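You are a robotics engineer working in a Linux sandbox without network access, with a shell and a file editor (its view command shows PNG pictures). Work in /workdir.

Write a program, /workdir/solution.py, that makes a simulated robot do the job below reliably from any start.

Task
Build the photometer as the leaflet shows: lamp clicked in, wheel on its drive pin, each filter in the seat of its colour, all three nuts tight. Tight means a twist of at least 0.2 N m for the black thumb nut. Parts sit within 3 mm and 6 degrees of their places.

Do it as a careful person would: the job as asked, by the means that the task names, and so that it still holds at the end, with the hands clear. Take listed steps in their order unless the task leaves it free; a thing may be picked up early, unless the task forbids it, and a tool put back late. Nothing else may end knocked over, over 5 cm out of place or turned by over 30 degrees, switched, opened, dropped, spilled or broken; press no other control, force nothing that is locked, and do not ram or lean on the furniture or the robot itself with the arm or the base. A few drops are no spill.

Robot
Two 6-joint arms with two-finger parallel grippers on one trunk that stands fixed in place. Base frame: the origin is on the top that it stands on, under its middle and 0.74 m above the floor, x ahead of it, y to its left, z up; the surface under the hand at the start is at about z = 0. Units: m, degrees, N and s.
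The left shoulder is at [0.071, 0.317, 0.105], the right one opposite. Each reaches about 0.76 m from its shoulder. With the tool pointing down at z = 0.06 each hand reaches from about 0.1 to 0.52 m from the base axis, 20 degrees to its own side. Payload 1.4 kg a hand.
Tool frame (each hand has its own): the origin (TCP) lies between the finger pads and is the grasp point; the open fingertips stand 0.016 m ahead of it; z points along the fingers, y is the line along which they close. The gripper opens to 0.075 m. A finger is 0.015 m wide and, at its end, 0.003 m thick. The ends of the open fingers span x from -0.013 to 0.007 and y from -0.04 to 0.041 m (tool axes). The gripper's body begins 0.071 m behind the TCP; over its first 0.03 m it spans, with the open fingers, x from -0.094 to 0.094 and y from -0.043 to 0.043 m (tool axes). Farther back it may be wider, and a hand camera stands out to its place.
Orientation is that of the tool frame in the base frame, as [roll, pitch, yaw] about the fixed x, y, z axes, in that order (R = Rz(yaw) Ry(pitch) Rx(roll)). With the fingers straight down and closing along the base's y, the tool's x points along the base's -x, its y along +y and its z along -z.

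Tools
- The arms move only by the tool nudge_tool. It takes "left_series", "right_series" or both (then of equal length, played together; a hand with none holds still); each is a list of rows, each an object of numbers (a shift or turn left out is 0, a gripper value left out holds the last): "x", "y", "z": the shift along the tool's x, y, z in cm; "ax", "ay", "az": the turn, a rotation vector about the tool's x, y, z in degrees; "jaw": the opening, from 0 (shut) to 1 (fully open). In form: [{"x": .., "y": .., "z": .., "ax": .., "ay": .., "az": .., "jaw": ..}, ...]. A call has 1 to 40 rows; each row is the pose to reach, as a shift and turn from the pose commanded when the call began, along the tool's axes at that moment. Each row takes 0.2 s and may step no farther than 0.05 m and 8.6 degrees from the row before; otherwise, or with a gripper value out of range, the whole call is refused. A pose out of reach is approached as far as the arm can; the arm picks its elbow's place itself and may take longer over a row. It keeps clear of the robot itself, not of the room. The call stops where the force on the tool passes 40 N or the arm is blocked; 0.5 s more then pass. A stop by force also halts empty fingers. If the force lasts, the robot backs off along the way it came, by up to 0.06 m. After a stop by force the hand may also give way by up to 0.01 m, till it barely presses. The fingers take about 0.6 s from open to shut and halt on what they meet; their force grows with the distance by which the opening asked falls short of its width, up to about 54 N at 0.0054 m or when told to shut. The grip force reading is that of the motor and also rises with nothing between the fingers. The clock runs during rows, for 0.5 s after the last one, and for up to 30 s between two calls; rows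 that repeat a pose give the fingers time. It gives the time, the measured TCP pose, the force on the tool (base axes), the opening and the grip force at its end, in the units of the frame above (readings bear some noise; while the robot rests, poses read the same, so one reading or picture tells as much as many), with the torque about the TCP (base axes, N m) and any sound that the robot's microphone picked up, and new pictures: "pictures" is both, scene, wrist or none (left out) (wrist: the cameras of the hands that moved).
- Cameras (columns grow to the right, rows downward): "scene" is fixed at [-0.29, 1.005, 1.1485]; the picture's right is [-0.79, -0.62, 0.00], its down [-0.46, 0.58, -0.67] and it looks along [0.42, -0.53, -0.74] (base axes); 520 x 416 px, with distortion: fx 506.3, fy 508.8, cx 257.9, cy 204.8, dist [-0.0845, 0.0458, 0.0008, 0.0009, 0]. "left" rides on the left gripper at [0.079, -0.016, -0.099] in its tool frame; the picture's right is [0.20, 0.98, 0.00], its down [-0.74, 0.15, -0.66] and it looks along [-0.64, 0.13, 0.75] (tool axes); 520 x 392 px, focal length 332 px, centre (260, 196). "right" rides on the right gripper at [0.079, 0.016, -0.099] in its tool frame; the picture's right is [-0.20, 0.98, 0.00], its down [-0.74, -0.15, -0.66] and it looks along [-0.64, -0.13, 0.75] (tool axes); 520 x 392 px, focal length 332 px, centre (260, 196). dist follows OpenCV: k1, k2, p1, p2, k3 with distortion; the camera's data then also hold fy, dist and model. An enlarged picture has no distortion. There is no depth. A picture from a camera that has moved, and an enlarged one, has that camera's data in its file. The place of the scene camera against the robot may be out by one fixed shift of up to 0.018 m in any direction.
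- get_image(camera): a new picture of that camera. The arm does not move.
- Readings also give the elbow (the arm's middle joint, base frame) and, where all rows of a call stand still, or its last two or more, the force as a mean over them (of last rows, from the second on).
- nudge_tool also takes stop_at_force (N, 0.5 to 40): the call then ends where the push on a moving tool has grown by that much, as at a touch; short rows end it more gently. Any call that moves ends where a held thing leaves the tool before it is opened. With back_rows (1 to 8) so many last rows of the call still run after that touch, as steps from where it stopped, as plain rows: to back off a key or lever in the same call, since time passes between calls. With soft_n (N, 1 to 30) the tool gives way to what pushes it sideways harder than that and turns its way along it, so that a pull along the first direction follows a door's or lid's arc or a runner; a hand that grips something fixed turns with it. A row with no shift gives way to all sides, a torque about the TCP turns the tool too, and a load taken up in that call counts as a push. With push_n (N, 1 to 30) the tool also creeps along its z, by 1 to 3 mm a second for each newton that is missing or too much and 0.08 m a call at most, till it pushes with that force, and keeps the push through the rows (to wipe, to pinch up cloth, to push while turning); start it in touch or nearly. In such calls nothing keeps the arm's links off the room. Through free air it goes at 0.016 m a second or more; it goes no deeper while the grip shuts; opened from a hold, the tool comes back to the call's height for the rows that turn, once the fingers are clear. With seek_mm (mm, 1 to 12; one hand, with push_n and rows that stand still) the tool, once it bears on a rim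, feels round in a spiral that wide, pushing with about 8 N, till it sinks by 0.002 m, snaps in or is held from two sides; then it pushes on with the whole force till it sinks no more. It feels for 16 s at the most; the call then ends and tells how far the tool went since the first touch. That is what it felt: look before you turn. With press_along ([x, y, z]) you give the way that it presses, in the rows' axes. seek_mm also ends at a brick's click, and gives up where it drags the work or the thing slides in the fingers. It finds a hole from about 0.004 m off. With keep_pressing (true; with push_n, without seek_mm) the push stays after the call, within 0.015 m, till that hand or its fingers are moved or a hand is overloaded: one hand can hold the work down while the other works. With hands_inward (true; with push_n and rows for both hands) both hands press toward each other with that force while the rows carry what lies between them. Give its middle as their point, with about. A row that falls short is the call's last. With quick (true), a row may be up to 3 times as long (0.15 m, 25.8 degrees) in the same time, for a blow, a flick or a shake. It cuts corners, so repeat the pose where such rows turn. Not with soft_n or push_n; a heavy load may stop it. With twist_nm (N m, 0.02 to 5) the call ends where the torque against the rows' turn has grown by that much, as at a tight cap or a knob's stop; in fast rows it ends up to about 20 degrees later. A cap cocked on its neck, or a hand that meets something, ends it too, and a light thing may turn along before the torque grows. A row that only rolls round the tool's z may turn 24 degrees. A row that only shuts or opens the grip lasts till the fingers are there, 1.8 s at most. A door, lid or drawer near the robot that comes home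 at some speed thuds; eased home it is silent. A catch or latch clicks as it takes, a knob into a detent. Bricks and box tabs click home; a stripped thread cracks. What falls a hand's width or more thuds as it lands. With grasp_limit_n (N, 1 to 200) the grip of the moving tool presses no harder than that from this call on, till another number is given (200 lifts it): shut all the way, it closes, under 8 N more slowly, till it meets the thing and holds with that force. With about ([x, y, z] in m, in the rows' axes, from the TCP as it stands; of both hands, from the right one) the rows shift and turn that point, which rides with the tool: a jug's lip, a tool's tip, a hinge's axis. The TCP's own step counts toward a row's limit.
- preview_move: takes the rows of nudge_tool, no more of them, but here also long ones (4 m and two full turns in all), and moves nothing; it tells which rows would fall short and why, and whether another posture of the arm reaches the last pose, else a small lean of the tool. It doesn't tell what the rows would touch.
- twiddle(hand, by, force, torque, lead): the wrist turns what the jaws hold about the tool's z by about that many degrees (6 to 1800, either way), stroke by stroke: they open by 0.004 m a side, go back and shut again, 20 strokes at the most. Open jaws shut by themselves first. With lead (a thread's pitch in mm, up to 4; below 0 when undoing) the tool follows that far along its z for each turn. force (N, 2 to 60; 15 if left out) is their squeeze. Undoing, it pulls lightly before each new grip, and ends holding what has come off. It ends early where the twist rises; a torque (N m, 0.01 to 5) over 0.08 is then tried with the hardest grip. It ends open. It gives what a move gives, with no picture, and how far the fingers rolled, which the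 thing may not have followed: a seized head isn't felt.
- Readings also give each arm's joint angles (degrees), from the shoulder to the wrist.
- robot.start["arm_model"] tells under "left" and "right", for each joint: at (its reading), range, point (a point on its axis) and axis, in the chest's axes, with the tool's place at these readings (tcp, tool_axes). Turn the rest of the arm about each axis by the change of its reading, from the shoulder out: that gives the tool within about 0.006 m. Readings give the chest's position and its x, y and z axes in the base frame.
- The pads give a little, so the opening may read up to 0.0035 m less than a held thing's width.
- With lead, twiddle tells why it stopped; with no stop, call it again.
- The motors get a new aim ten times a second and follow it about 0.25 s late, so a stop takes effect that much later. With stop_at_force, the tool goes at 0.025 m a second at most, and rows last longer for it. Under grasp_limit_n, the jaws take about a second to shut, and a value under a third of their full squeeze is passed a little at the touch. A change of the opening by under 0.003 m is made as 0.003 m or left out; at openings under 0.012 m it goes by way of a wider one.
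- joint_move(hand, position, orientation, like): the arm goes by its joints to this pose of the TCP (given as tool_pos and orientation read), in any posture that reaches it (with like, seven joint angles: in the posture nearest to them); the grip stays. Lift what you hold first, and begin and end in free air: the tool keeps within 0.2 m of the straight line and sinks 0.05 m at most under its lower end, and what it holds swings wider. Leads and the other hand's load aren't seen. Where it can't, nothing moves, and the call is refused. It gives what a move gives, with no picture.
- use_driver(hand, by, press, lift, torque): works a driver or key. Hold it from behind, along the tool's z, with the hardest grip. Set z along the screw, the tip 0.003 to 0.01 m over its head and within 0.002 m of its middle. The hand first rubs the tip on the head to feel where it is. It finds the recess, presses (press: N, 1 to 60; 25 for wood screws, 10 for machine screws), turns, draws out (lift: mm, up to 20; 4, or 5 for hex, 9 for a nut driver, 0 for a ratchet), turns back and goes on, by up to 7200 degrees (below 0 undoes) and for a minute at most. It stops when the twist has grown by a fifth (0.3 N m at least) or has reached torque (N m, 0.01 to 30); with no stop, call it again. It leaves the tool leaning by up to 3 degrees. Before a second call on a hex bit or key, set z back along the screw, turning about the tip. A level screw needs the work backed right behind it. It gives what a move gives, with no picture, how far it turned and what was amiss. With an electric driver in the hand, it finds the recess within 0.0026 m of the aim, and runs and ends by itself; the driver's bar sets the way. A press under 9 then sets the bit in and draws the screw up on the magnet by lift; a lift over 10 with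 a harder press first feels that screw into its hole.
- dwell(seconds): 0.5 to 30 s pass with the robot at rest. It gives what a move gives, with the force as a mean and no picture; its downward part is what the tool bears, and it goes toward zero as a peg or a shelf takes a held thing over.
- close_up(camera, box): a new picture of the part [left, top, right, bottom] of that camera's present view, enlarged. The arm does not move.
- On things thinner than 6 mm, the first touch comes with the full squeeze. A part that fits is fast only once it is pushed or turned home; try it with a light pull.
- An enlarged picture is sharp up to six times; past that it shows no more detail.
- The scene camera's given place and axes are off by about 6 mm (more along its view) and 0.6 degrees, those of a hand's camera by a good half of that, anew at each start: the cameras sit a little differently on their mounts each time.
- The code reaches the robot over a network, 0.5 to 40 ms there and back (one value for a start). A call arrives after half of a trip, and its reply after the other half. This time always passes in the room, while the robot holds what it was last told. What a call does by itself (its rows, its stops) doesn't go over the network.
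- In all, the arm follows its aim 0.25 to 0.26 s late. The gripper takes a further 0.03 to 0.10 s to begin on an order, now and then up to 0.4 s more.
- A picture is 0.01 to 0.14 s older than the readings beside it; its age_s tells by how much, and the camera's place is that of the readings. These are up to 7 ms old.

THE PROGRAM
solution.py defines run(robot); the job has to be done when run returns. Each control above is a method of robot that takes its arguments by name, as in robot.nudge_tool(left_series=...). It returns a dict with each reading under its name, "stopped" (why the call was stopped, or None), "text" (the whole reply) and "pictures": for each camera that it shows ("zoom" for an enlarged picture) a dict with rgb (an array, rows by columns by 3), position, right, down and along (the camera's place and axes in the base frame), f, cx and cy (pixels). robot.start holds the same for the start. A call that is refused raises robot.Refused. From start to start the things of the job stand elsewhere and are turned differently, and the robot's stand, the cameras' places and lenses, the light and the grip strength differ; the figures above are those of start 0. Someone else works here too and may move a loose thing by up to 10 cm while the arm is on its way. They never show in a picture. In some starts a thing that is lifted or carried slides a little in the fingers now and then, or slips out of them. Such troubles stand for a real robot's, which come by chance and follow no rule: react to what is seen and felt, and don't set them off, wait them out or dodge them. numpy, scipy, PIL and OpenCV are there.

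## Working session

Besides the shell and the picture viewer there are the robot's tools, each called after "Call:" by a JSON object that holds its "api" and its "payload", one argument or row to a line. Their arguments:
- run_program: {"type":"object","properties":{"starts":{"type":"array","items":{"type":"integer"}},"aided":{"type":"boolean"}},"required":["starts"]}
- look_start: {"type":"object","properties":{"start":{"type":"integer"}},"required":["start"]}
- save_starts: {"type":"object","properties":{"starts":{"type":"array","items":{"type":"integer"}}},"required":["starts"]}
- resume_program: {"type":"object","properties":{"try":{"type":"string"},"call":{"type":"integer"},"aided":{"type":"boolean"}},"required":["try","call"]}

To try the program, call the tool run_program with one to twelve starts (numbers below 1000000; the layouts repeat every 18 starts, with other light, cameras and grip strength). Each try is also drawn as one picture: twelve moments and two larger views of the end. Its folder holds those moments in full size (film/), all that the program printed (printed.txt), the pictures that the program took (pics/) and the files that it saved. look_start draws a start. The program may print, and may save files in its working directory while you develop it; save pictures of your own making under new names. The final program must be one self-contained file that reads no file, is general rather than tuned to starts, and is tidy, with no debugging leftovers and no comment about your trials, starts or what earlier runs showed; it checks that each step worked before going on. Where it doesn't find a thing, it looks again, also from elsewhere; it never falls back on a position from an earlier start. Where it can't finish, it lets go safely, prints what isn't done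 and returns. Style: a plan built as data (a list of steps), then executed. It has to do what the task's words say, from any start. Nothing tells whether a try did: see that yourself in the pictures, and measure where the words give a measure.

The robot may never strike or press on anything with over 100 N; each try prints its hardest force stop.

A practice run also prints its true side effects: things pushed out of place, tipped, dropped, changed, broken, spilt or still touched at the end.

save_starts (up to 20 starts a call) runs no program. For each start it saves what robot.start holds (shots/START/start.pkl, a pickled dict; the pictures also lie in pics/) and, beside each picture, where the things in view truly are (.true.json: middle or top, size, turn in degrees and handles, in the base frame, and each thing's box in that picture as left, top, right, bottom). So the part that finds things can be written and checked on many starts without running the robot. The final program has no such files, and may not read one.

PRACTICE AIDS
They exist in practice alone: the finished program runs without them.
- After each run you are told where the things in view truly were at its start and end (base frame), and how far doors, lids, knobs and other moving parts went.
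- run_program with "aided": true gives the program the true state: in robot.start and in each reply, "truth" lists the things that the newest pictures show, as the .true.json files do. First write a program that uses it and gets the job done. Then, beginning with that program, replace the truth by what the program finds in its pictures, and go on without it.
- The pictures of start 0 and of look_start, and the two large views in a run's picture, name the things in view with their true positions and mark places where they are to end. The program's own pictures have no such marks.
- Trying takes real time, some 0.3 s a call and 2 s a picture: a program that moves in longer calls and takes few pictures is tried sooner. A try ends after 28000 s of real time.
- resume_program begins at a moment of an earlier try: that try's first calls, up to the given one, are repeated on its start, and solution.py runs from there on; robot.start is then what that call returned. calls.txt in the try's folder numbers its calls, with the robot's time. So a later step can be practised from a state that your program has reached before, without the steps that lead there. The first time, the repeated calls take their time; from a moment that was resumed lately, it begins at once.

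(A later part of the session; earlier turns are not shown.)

Call:
{"api": "run_program", "payload": {
  "starts": [90,91,98,104,105,103]
}}

```text
start 90: the program ran to its end; ended at 1942 s after 983 calls; force stops 10, the hardest at 68 N; side effects: none; picture: runs/040_start90/film.png
truly, at the start (base frame, m): white lamp diffuser middle [0.372, -0.059, 0.011], turned -126.0 degrees; filter wheel middle [0.441, 0.468, 0.01], turned -36.0 degrees; red colour filter middle [0.238, 0.467, 0.012], turned -74.0 degrees; orange colour filter middle [0.174, 0.5, 0.012], turned -74.0 degrees; yellow colour filter middle [0.21, 0.563, 0.012], turned -74.0 degrees; green colour filter middle [0.202, 0.404, 0.012], turned -74.0 degrees; teal colour filter middle [0.16, 0.548, 0.012], turned -74.0 degrees; blue colour filter middle [0.252, 0.419, 0.012], turned -74.0 degrees; purple colour filter middle [0.188, 0.452, 0.012], turned -74.0 degrees; white colour filter middle [0.224, 0.515, 0.012], turned -74.0 degrees; spacer tube middle [0.343, -0.1, 0.028], turned -126.0 degrees; spacer tube middle [0.314, -0.14, 0.028], turned -126.0 degrees; blue vial bridge middle [0.463, -0.283, 0.012], turned 89.0 degrees; brown standard vial middle [0.5, -0.063, 0.027], turned -14.0 degrees; black sensor hood middle [0.361, 0.668, 0.031], turned 41.0 degrees; brass lamp plug middle [0.359, 0.012, 0.012], turned -126.0 degrees
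truly, at the end (base frame, m): filter wheel middle [0.293, 0.197, 0.066], turned -75.0 degrees; orange colour filter middle [0.334, 0.173, 0.068], turned -178.0 degrees; yellow colour filter middle [0.338, 0.209, 0.068], turned -78.0 degrees; green colour filter middle [0.316, 0.238, 0.068], turned 102.0 degrees; teal colour filter middle [0.28, 0.243, 0.068], turned -139.0 degrees; blue colour filter middle [0.251, 0.22, 0.068], turned -48.0 degrees; purple colour filter middle [0.246, 0.184, 0.068], turned -47.0 degrees; white colour filter middle [0.269, 0.156, 0.068], turned -67.0 degrees; spacer tube middle [0.369, 0.17, 0.056], turned -22.0 degrees; spacer tube middle [0.243, 0.132, 0.056], turned 43.0 degrees; blue vial bridge middle [0.307, 0.152, 0.092], turned 107.0 degrees; brown standard vial middle [0.5, -0.063, 0.027], turned -14.0 degrees; black sensor hood middle [0.361, 0.668, 0.031], turned 41.0 degrees; black thumb nut middle [0.293, 0.197, 0.084], turned 130.0 degrees; black thumb nut middle [0.243, 0.132, 0.103], turned -65.0 degrees; black thumb nut middle [0.37, 0.17, 0.096], turned -7.0 degrees
 Trying again: the base is not seen.
[16.3 call 970 run<convey<set_down<attempt] Trying again: a move was stopped: stopped in row 9 (left hand): the force on the tool passed its limit at 52 N (the readings are from after the stop); the commanded pose is now the measured one.
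[16.4 call 971 run<convey<set_down<attempt] Trying again: a move was stopped: stopped in row 9 (left hand): the force on the tool passed its limit at 61 N (the readings are from after the stop); the commanded pose is now the measured one.
[16.5 call 972 run<convey<set_down<attempt] Trying again: a move was stopped: stopped in row 8 (left hand): the force on the tool passed its limit at 57 N (the readings are from after the stop); the commanded pose is now the measured one.
[16.6 call 973 run<convey<set_down<attempt] Trying again: a move was stopped: stopped in row 6 (left hand): the force on the tool passed its limit at 48 N (the readings are from after the stop); the commanded pose is now the measured one.
[16.7 call 974 run<convey<set_down<attempt] Trying again: a move was stopped: stopped in row 6 (left hand): the force on the tool passed its limit at 65 N (the readings are from after the stop); the commanded pose is now the measured one.
[16.8 call 975 run<convey<set_down<attempt] Trying again: a move was stopped: stopped in row 6 (left hand): the force on the tool passed its limit at 68 N (the readings are from after the stop); the commanded pose is now the measured one.
[16.9 call 976 run<convey<set_down<attempt] Trying again: a move was stopped: stopped in row 5 (left hand): the force on the tool passed its limit at 61 N (the readings are from after the stop); the commanded pose is now the measured one.
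[16.10 call 977 run<convey<set_down<attempt] Trying again: a move was stopped: stopped in row 5 (left hand): the force on the tool passed its limit at 48 N (the readings are from after the stop); the commanded pose is now the measured one.
[16.11 call 978 run<convey<set_down<attempt] Trying again: a move was stopped: stopped in row 5 (left hand): the force on the tool passed its limit at 46 N (the readings are from after the stop); the commanded pose is now the measured one.
Stopped, because too many attempts have failed. Not put in: thumb nut, vial, hood.
While withdrawing: a move was stopped: stopped in row 5 (left hand): the force on the tool passed its limit at 56 N (the readings are from after the stop); the commanded pose is now the measured one.
t=1942 wall=5161 calls=983

start 91: the program ran to its end; ended at 895 s after 588 calls; force stops 0; side effects: none; picture: runs/040_start91/film.png
truly, at the start (base frame, m): white lamp diffuser middle [0.241, -0.338, 0.011], turned -57.0 degrees; filter wheel middle [0.438, 0.147, 0.01], turned -33.0 degrees; red colour filter middle [0.289, 0.119, 0.012], turned -91.0 degrees; orange colour filter middle [0.238, 0.17, 0.012], turned -91.0 degrees; green colour filter middle [0.236, 0.07, 0.012], turned -91.0 degrees; blue colour filter middle [0.287, 0.069, 0.012], turned -91.0 degrees; purple colour filter middle [0.237, 0.12, 0.012], turned -91.0 degrees; white colour filter middle [0.29, 0.169, 0.012], turned -91.0 degrees; spacer tube middle [0.269, -0.38, 0.028], turned -57.0 degrees; spacer tube middle [0.296, -0.422, 0.028], turned -57.0 degrees; blue vial bridge middle [0.421, -0.309, 0.012], turned -7.0 degrees; brown standard vial middle [0.486, -0.372, 0.027], turned -98.0 degrees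; black sensor hood middle [0.136, 0.068, 0.031], turned -43.0 degrees; brass lamp plug middle [0.171, -0.324, 0.012], turned -57.0 degrees; black thumb nut middle [0.198, -0.366, 0.012], turned -57.0 degrees; black thumb nut middle [0.225, -0.408, 0.012], turned -57.0 degrees
truly, at the end (base frame, m): white lamp diffuser middle [0.334, -0.115, 0.039], turned 139.0 degrees; filter wheel middle [0.438, 0.147, 0.01], turned -33.0 degrees; green colour filter middle [0.236, 0.07, 0.012], turned -91.0 degrees; teal colour filter middle [0.239, 0.22, 0.012], turned -91.0 degrees; blue colour filter middle [0.287, 0.069, 0.012], turned -91.0 degrees; purple colour filter middle [0.237, 0.12, 0.012], turned -91.0 degrees; spacer tube middle [0.269, -0.38, 0.028], turned -57.0 degrees; spacer tube middle [0.296, -0.422, 0.028], turned -57.0 degrees; blue vial bridge middle [0.421, -0.309, 0.012], turned -7.0 degrees; brown standard vial middle [0.486, -0.372, 0.027], turned -98.0 degrees; black sensor hood middle [0.136, 0.068, 0.031], turned -43.0 degrees; brass lamp plug middle [0.343, -0.138, 0.04], turned -50.0 degrees; black thumb nut middle [0.198, -0.366, 0.012], turned -57.0 degrees; black thumb nut middle [0.225, -0.408, 0.012], turned -57.0 degrees; black thumb nut middle [0.252, -0.45, 0.012], turned -57.0 degrees; steel parts tray middle [0.233, -0.373, 0.006], turned -57.0 degrees
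[1.0 call 218 insert<attempt] Trying again: the diffuser does not go in.
[1.1 call 246 lose<look_closely<take<attempt] Trying again: the diffuser is not where it was.
[1.2 call 281 check<attempt] Trying again: the diffuser is not in its place.
[1.3 call 321 check<attempt] Trying again: the diffuser is not in its place.
[1.4 call 362 check<attempt] Trying again: the diffuser is not in its place.
[1.5 call 391 check<attempt] Trying again: the diffuser is not in its place.
[1.6 call 420 check<attempt] Trying again: the diffuser is not in its place.
[1.7 call 449 check<attempt] Trying again: the diffuser is not in its place.
[1.8 call 479 check<attempt] Trying again: the diffuser is not in its place.
[1.9 call 507 check<attempt] Trying again: the diffuser is not in its place.
[1.10 call 547 check<attempt] Trying again: the diffuser is not in its place.
[1.11 call 587 check<attempt] Trying again: the diffuser is not in its place.
Stopped, because too many attempts have failed. Not put in: diffuser, wheel, thumb nut, red filter, orange filter, yellow filter, green filter, teal filter, blue filter, purple filter, white filter, spacer, spacer, bridge, thumb nut, thumb nut, vial, hood.
t=895 wall=1332 calls=588

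start 98: the program ran to its end; ended at 131 s after 87 calls; force stops 0; side effects: none; picture: runs/040_start98/film.png
truly, at the start (base frame, m): white lamp diffuser middle [0.338, -0.563, 0.011], turned -97.0 degrees; filter wheel middle [0.396, -0.076, 0.01], turned -39.0 degrees; red colour filter middle [0.21, -0.05, 0.012], turned -64.0 degrees; orange colour filter middle [0.142, -0.027, 0.012], turned -64.0 degrees; yellow colour filter middle [0.167, 0.041, 0.012], turned -64.0 degrees; teal colour filter middle [0.12, 0.018, 0.012], turned -64.0 degrees; purple colour filter middle [0.163, -0.072, 0.012], turned -64.0 degrees; white colour filter middle [0.189, -0.004, 0.012], turned -64.0 degrees; spacer tube middle [0.332, -0.612, 0.028], turned -97.0 degrees; spacer tube middle [0.327, -0.662, 0.028], turned -97.0 degrees; blue vial bridge middle [0.126, -0.56, 0.012], turned 170.0 degrees; brown standard vial middle [0.543, -0.602, 0.027], turned -85.0 degrees; brass lamp plug middle [0.293, -0.507, 0.012], turned -97.0 degrees; black thumb nut middle [0.287, -0.556, 0.012], turned -97.0 degrees; black thumb nut middle [0.281, -0.606, 0.012], turned -97.0 degrees; black thumb nut middle [0.275, -0.656, 0.012], turned -97.0 degrees
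truly, at the end (base frame, m): white lamp diffuser middle [0.338, -0.563, 0.011], turned -97.0 degrees; filter wheel middle [0.396, -0.076, 0.01], turned -39.0 degrees; red colour filter middle [0.21, -0.05, 0.012], turned -64.0 degrees; orange colour filter middle [0.142, -0.027, 0.012], turned -64.0 degrees; yellow colour filter middle [0.167, 0.041, 0.012], turned -64.0 degrees; green colour filter middle [0.185, -0.117, 0.012], turned -64.0 degrees; teal colour filter middle [0.12, 0.018, 0.012], turned -64.0 degrees; blue colour filter middle [0.232, -0.095, 0.012], turned -64.0 degrees; purple colour filter middle [0.163, -0.072, 0.012], turned -64.0 degrees; white colour filter middle [0.189, -0.004, 0.012], turned -64.0 degrees; spacer tube middle [0.332, -0.612, 0.028], turned -97.0 degrees; spacer tube middle [0.327, -0.662, 0.028], turned -97.0 degrees; blue vial bridge middle [0.126, -0.56, 0.012], turned 170.0 degrees; brown standard vial middle [0.543, -0.602, 0.027], turned -85.0 degrees; black sensor hood middle [0.45, 0.062, 0.031], turned -106.0 degrees; brass lamp plug middle [0.293, -0.507, 0.012], turned -97.0 degrees
Trying again: no way is clear.
Trying again: no way is clear.
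Trying again: no way is clear.
Trying again: no way is clear.
Trying again: no way is clear.
Trying again: no way is clear.
Trying again: no way is clear.
Trying again: no way is clear.
Trying again: no way is clear.
Trying again: no way is clear.
Trying again: no way is clear.
Trying again: no way is clear.
Stopped, because too many attempts have failed. Not put in: lamp plug, diffuser, wheel, thumb nut, red filter, orange filter, yellow filter, green filter, teal filter, blue filter, purple filter, white filter, spacer, spacer, bridge, thumb nut, thumb nut, vial, hood.
t=130 wall=141 calls=87

start 104: the program ran to its end; ended at 1375 s after 861 calls; force stops 0; side effects: none; picture: runs/040_start104/film.png
truly, at the start (base frame, m): white lamp diffuser middle [0.299, -0.348, 0.011], turned -86.0 degrees; filter wheel middle [0.445, 0.105, 0.01], turned 81.0 degrees; red colour filter middle [0.303, 0.126, 0.012], turned -88.0 degrees; orange colour filter middle [0.249, 0.174, 0.012], turned -88.0 degrees; yellow colour filter middle [0.299, 0.226, 0.012], turned -88.0 degrees; blue colour filter middle [0.305, 0.076, 0.012], turned -88.0 degrees; purple colour filter middle [0.251, 0.124, 0.012], turned -88.0 degrees; white colour filter middle [0.301, 0.176, 0.012], turned -88.0 degrees; spacer tube middle [0.302, -0.398, 0.028], turned -86.0 degrees; spacer tube middle [0.306, -0.448, 0.028], turned -86.0 degrees; blue vial bridge middle [0.094, -0.123, 0.012], turned 16.0 degrees; brown standard vial middle [0.498, -0.5, 0.027], turned 132.0 degrees; black sensor hood middle [0.189, 0.32, 0.031], turned -136.0 degrees; brass lamp plug middle [0.244, -0.302, 0.012], turned -86.0 degrees; black thumb nut middle [0.247, -0.352, 0.012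], turned -86.0 degrees; black thumb nut middle [0.25, -0.402, 0.012], turned -86.0 degrees
truly, at the end (base frame, m): filter wheel middle [0.336, -0.07, 0.066], turned -92.0 degrees; yellow colour filter middle [0.383, -0.072, 0.068], turned -70.0 degrees; green colour filter middle [0.37, -0.038, 0.068], turned 129.0 degrees; teal colour filter middle [0.338, -0.022, 0.068], turned -30.0 degrees; spacer tube middle [0.401, -0.118, 0.056], turned -18.0 degrees; blue vial bridge middle [0.336, -0.117, 0.092], turned -90.0 degrees; black sensor hood middle [0.337, -0.116, 0.119], turned -127.0 degrees; black thumb nut middle [0.335, -0.07, 0.084], turned -147.0 degrees; black thumb nut middle [0.401, -0.118, 0.096], turned 4.0 degrees; steel parts tray middle [0.275, -0.375, 0.006], turned -86.0 degrees
[18.0 call 830 take<attempt] Trying again: the fingers do not get round the hood.
The photometer is built.
t=1375 wall=2719 calls=861

start 105: the program ran to its end; ended at 1376 s after 835 calls; force stops 0; side effects: none; picture: runs/040_start105/film.png
truly, at the start (base frame, m): white lamp diffuser middle [0.324, -0.262, 0.011], turned -81.0 degrees; filter wheel middle [0.517, 0.367, 0.01], turned -78.0 degrees; red colour filter middle [0.319, 0.262, 0.012], turned -91.0 degrees; orange colour filter middle [0.268, 0.313, 0.012], turned -91.0 degrees; yellow colour filter middle [0.321, 0.362, 0.012], turned -91.0 degrees; green colour filter middle [0.265, 0.213, 0.012], turned -91.0 degrees; teal colour filter middle [0.269, 0.363, 0.012], turned -91.0 degrees; blue colour filter middle [0.317, 0.212, 0.012], turned -91.0 degrees; purple colour filter middle [0.267, 0.263, 0.012], turned -91.0 degrees; white colour filter middle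 [0.32, 0.312, 0.012], turned -91.0 degrees; spacer tube middle [0.332, -0.311, 0.028], turned -81.0 degrees; spacer tube middle [0.34, -0.361, 0.028], turned -81.0 degrees; blue vial bridge middle [0.484, -0.319, 0.012], turned 32.0 degrees; brown standard vial middle [0.183, -0.247, 0.027], turned -12.0 degrees; brass lamp plug middle [0.264, -0.221, 0.012], turned -81.0 degrees; black thumb nut middle [0.272, -0.27, 0.012], turned -81.0 degrees
truly, at the end (base frame, m): filter wheel middle [0.334, 0.03, 0.066], turned -92.0 degrees; orange colour filter middle [0.367, -0.005, 0.068], turned 157.0 degrees; yellow colour filter middle [0.382, 0.028, 0.068], turned -72.0 degrees; spacer tube middle [0.401, -0.017, 0.056], turned 79.0 degrees; blue vial bridge middle [0.335, -0.018, 0.092], turned 90.0 degrees; black sensor hood middle [0.335, -0.018, 0.119], turned 26.0 degrees; black thumb nut middle [0.401, -0.018, 0.096], turned 20.0 degrees; steel parts tray middle [0.302, -0.291, 0.006], turned -81.0 degrees; steel parts tray middle [0.293, 0.287, 0.006], turned -91.0 degrees
The photometer is built.
t=1376 wall=2690 calls=835

start 103: the program ran to its end; ended at 1536 s after 895 calls; force stops 0; side effects: none; picture: runs/040_start103/film.png
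truly, at the start (base frame, m): white lamp diffuser middle [0.206, 0.059, 0.011], turned -66.0 degrees; filter wheel middle [0.475, 0.738, 0.01], turned 97.0 degrees; red colour filter middle [0.323, 0.569, 0.012], turned -86.0 degrees; orange colour filter middle [0.268, 0.616, 0.012], turned -86.0 degrees; yellow colour filter middle [0.317, 0.669, 0.012], turned -86.0 degrees; green colour filter middle [0.274, 0.516, 0.012], turned -86.0 degrees; teal colour filter middle [0.265, 0.666, 0.012], turned -86.0 degrees; blue colour filter middle [0.326, 0.519, 0.012], turned -86.0 degrees; purple colour filter middle [0.271, 0.566, 0.012], turned -86.0 degrees; white colour filter middle [0.32, 0.619, 0.012], turned -86.0 degrees; spacer tube middle [0.227, 0.013, 0.028], turned -66.0 degrees; spacer tube middle [0.247, -0.032, 0.028], turned -66.0 degrees; blue vial bridge middle [0.49, 0.183, 0.012], turned -177.0 degrees; brown standard vial middle [0.516, -0.139, 0.027], turned 115.0 degrees; black sensor hood middle [0.124, 0.456, 0.031], turned 146.0 degrees; brass lamp plug middle [0.138, 0.083, 0.012], turned -66.0 degrees
truly, at the end (base frame, m): filter wheel middle [0.335, 0.33, 0.066], turned -90.0 degrees; yellow colour filter middle [0.383, 0.33, 0.068], turned 154.0 degrees; green colour filter middle [0.369, 0.363, 0.068], turned 75.0 degrees; teal colour filter middle [0.335, 0.377, 0.068], turned -116.0 degrees; blue colour filter middle [0.301, 0.364, 0.068], turned -86.0 degrees; purple colour filter middle [0.287, 0.33, 0.068], turned -57.0 degrees; white colour filter middle [0.302, 0.296, 0.068], turned -96.0 degrees; spacer tube middle [0.269, 0.282, 0.056], turned -35.0 degrees; blue vial bridge middle [0.336, 0.282, 0.092], turned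 90.0 degrees; black sensor hood middle [0.335, 0.282, 0.119], turned 46.0 degrees; black thumb nut middle [0.335, 0.33, 0.084], turned 44.0 degrees; black thumb nut middle [0.27, 0.282, 0.096], turned -16.0 degrees; black thumb nut middle [0.402, 0.282, 0.096], turned -43.0 degrees; steel parts tray middle [0.295, 0.593, 0.006], turned -86.0 degrees; photometer base middle [0.335, 0.3, 0.05], turned -90.0 degrees
[1.0 call 132 lose<look_round<take<attempt] Trying again: the diffuser is not where it was.
The photometer is built.
t=1536 wall=2932 calls=895
```

```bash
cd /workdir; wc -l dev/src/*; ls runs | tail -20
```

```text
   21 dev/src/00_head.py
  154 dev/src/10_geometry.py
  227 dev/src/20_things.py
  281 dev/src/30_vision.py
  204 dev/src/35_finding.py
  126 dev/src/40_arm.py
  263 dev/src/45_moves.py
   79 dev/src/50_plan.py
  200 dev/src/60_builder.py
  350 dev/src/70_builder.py
   39 dev/src/90_run.py
 1944 total
033_start60
034_start60
035_start81
035_start83
035_start84
036_start85
036_start86
036_start87
036_start88
036_start89
036_start94
037_start85
038_start85
039_start85
040_start103
040_start104
040_start105
040_start90
040_start91
040_start98
```

```bash
cd /workdir; cat runs/040_start98/log.txt | head -120
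```

```text
#1 2s l run<travel 7 p[331.2 297.9 298.6] F[-1.4 -0.8 -2.5] T[-0.06, 0.06, 0.03] o75.0 
#2 4s r run<travel 7 p[ 331.  -299.4  298.6] F[0.1 0.9 0.4] T[0.01, 0.05, -0.1] o75.0 
#3 9s r run<travel 22 p[ 290.5 -506.6  325.9] F[-2.2  0.8 -3.7] T[-0.08, -0.01, 0.02] o75.0 
#4 14s l run<travel 22 p[289.8 507.2 325.3] F[ 0.7  0.1 -0.5] T[0.03, -0.02, -0.06] o75.0 
#7 16s l run<travel 6 p[361.8 365.8 323.2] F[0.3 0.2 1.9] T[0.06, -0.04, -0.01] o75.0 
#10 19s l run<travel 6 p[352.1 207.4 322.8] F[-1.  -0.3 -1.1] T[0.03, -0.03, 0.03] o75.0 
#13 22s l run<travel 6 p[264.   72.7 320.4] F[-1.1  0.6 -1.3] T[-0.01, 0.02, 0.05] o75.0 
#16 30s l run<travel 32 p[271.3 117.4 296.8] F[ 1.5  0.1 -1.7] T[-0.01, 0.05, 0.03] o75.0 
#19 33s l run<travel 7 p[341.7 271.3 299.7] F[ 0.2 -0.1  3.1] T[-0.03, 0.04, -0.05] o75.0 
#22 36s l run<travel 7 p[305.6 437.3 297.5] F[-0.7 -0.7 -3.7] T[0.0, -0.05, -0.07] o75.0 
#25 39s l run<travel 7 p[181.7 552.4 298.8] F[2.  1.7 3.5] T[-0.06, 0.02, -0.04] o75.0 
#28 42s l run<travel 7 p[ 13.1 576.9 298.7] F[-0.2  1.6  2.1] T[0.03, -0.04, -0.03] o75.0 
#31 50s l run<travel 26 p[285.  507.5 318.8] F[-0.5  1.   1.9] T[-0.01, 0.1, -0.04] o75.0 
#32 51s r run<travel 3 p[ 287.  -507.7  322. ] F[ 1.3 -1.2  3. ] T[-0.1, -0.02, 0.01] o75.0 
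#35 54s r run<travel 6 p[ 360.8 -364.5  325. ] F[-1.7  0.  -4.8] T[-0.04, -0.02, 0.02] o75.0 
#38 56s r run<travel 6 p[ 350.9 -203.1  321.7] F[-1.7 -0.5 -1.1] T[0.06, -0.05, -0.02] o75.0 
#41 59s r run<travel 6 p[268.7 -74.4 322.6] F[1.3 1.2 1.3] T[0.04, 0.02, -0.04] o75.0 
#44 67s r run<travel 32 p[ 269.9 -118.5  294.9] F[0.6 0.1 0.9] T[-0.02, 0.03, -0.02] o75.0 
#48 71s r run<travel 7 p[ 339.3 -271.6  299. ] F[-2.9 -1.2 -3.8] T[-0.01, 0.09, 0.01] o75.0 
#51 74s r run<travel 7 p[ 306.  -438.3  298.4] F[0.1 0.  0. ] T[-0.05, 0.08, -0.01] o75.0 
#54 77s r run<travel 7 p[ 182.4 -552.3  296.4] F[1. 0. 2.] T[-0.02, 0.01, 0.02] o75.0 
#57 80s r run<travel 7 p[  13.2 -577.9  295.5] F[-1.4  2.4 -4.1] T[-0.04, -0.03, 0.0] o75.0 
  fit1 find_base base q0.93 n418 at[ 342.8 -313.3    3.7] d[ 1.  -1.3  3.7  1.7 -1.7 -0.9]
  fit2 find_base base q0.93 n418 at[ 342.8 -313.3    3.7] d[ 0. -0. -0.  0. -0.  0.]
  fit3 find_base base q0.93 n334 at[ 344.7 -301.7    4.8] d[ 1.2  1.   4.8  1.9 -0.1 -0.8]
  fit4 find_base base q0.93 n334 at[ 344.7 -301.7    4.8] d[ 0.  0.  0.  0.  0. -0.]
  fit5 find_base base q0.77 n203 at[ 341.  -289.9    2.9] d[-0.4  2.8  2.9  1.3  2.  -0.9]
  fit6 find_base base q0.77 n202 at[ 340.8 -289.6    3.2] d[-0.2  0.3  0.3 -0.   0.1  0. ]
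  fit7 find_base base q0.77 n317 at[ 347.6 -293.6    7.6] d[ -4.8  -2.7   7.6   2.5   0.2 -12.7]
  fit8 find_base base q0.77 n317 at[ 347.6 -293.6    7.6] d[ 0.  0. -0.  0.  0. -0.]
  fit9 find_base base q0.83 n382 at[ 348.1 -309.8    5.6] d[ 0.3 -4.4  5.6  1.6 -1.6 -0.7]
  fit10 find_base base q0.83 n382 at[ 348.1 -309.9    5.6] d[-0. -0.  0.  0. -0. -0.]
  fit11 find_base base q0.99 n106 at[ 338.4 -324.7   -1.6] d[ 2.3 -0.1 -1.6  0.1 -3.7 -3.6]
#60 86s r run<travel 14 p[ 336.  -309.3  246.2] F[0.5 0.1 0.7] T[0.0, 0.11, 0.04] o75.0 
  fit12 find_base base q0.82 n459 at[ 322.4 -299.6    0.3] d[ 0.5 -0.4  0.3  0.2  0.1 -0.1]
  fit13 find_base base q0.82 n459 at[ 322.4 -299.6    0.3] d[ 0. -0. -0.  0. -0. -0.]
#63 91s r run<travel 14 p[ 326.3 -302.6  148.1] F[-3.7  2.2 -2.6] T[-0.09, -0.05, 0.05] o75.0 
  fit14 find_base base q0.92 n323 at[ 318.7 -296.7    1.5] d[-3.4  2.6  1.5 -0.3  0.3 -0. ]
  fit15 find_base base q0.92 n323 at[ 318.7 -296.7    1.5] d[-0. -0.  0. -0. -0.  0.]
#66 95s r run<travel 8 p[ 235.7 -254.8  176.8] F[0.6 1.  1.8] T[0.0, 0.09, 0.06] o75.0 
  fit16 find_base base q0.94 n458 at[ 323.5 -297.6    0.4] d[ 1.  -0.3  0.4  0.2  0.3 -0.1]
  fit17 find_base base q0.94 n458 at[ 323.5 -297.6    0.4] d[ 0.  0. -0.  0.  0. -0.]
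#69 99s r run<travel 13 p[ 275.7 -276.8  171.4] F[-2.8  0.6 -1.7] T[-0.04, 0.07, 0.04] o75.0 
  fit18 find_base base q0.91 n417 at[ 324.2 -296.4    1.5] d[1.4 0.4 1.5 0.3 0.  0. ]
  fit19 find_base base q0.91 n417 at[ 324.2 -296.4    1.5] d[ 0. -0. -0.  0. -0.  0.]
#72 104s r run<travel 15 p[ 367.9 -390.8  165.1] F[-3.4  4.  -2.3] T[-0.07, -0.03, 0.07] o75.0 
  fit20 find_base base q0.92 n460 at[ 320.9 -297.1    1.1] d[-2.1  0.3  1.1  0.1 -0.1 -0.1]
  fit21 find_base base q0.92 n460 at[ 320.9 -297.1    1.1] d[ 0. -0.  0.  0. -0.  0.]
#75 108s r run<travel 11 p[ 317.5 -184.4  265.7] F[1.3 0.8 3.9] T[0.0, 0.09, 0.09] o75.0 
  fit22 find_base base q0.82 n375 at[ 322.3 -298.6    1. ] d[-0.3 -1.2  1.  -0.5 -0.2 -0.2]
  fit23 find_base base q0.82 n375 at[ 322.3 -298.6    1. ] d[-0.  0.  0. -0.  0. -0.]
#78 112s r run<travel 12 p[ 285.7 -506.8  325.7] F[ 0.  -0.8  1.2] T[-0.08, 0.01, 0.02] o75.0 
#79 117s l run<travel 22 p[ 240.7 -194.8  199.3] F[-3.   4.5 -2.9] T[0.1, 0.04, 0.06] o75.0 
  fit24 find_base base q0.89 n302 at[ 336.3 -321.    20.4] d[ 13.5 -23.5  20.4   1.   -3.5   1.5]
  fit25 find_base base q0.89 n302 at[ 336.3 -321.    20.4] d[ 0. -0. -0.  0. -0.  0.]
#82 122s l run<travel 11 p[ 118.8 -131.8  269. ] F[ 0.6  1.5 -3.4] T[-0.05, 0.01, 0.01] o75.0 
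  fit26 find_base base q0.89 n475 at[ 327.2 -299.5    3.5] d[ 4.4 -1.2  3.5  0.5 -0.1 -0. ]
  fit27 find_base base q0.89 n475 at[ 327.2 -299.5    3.5] d[ 0. -0. -0.  0.  0.  0.]
#87 130s l run<travel 23 p[286.5 510.6 329.2] F[0.5 0.9 1.3] T[0.11, 0.01, 0.0] o75.0 
```

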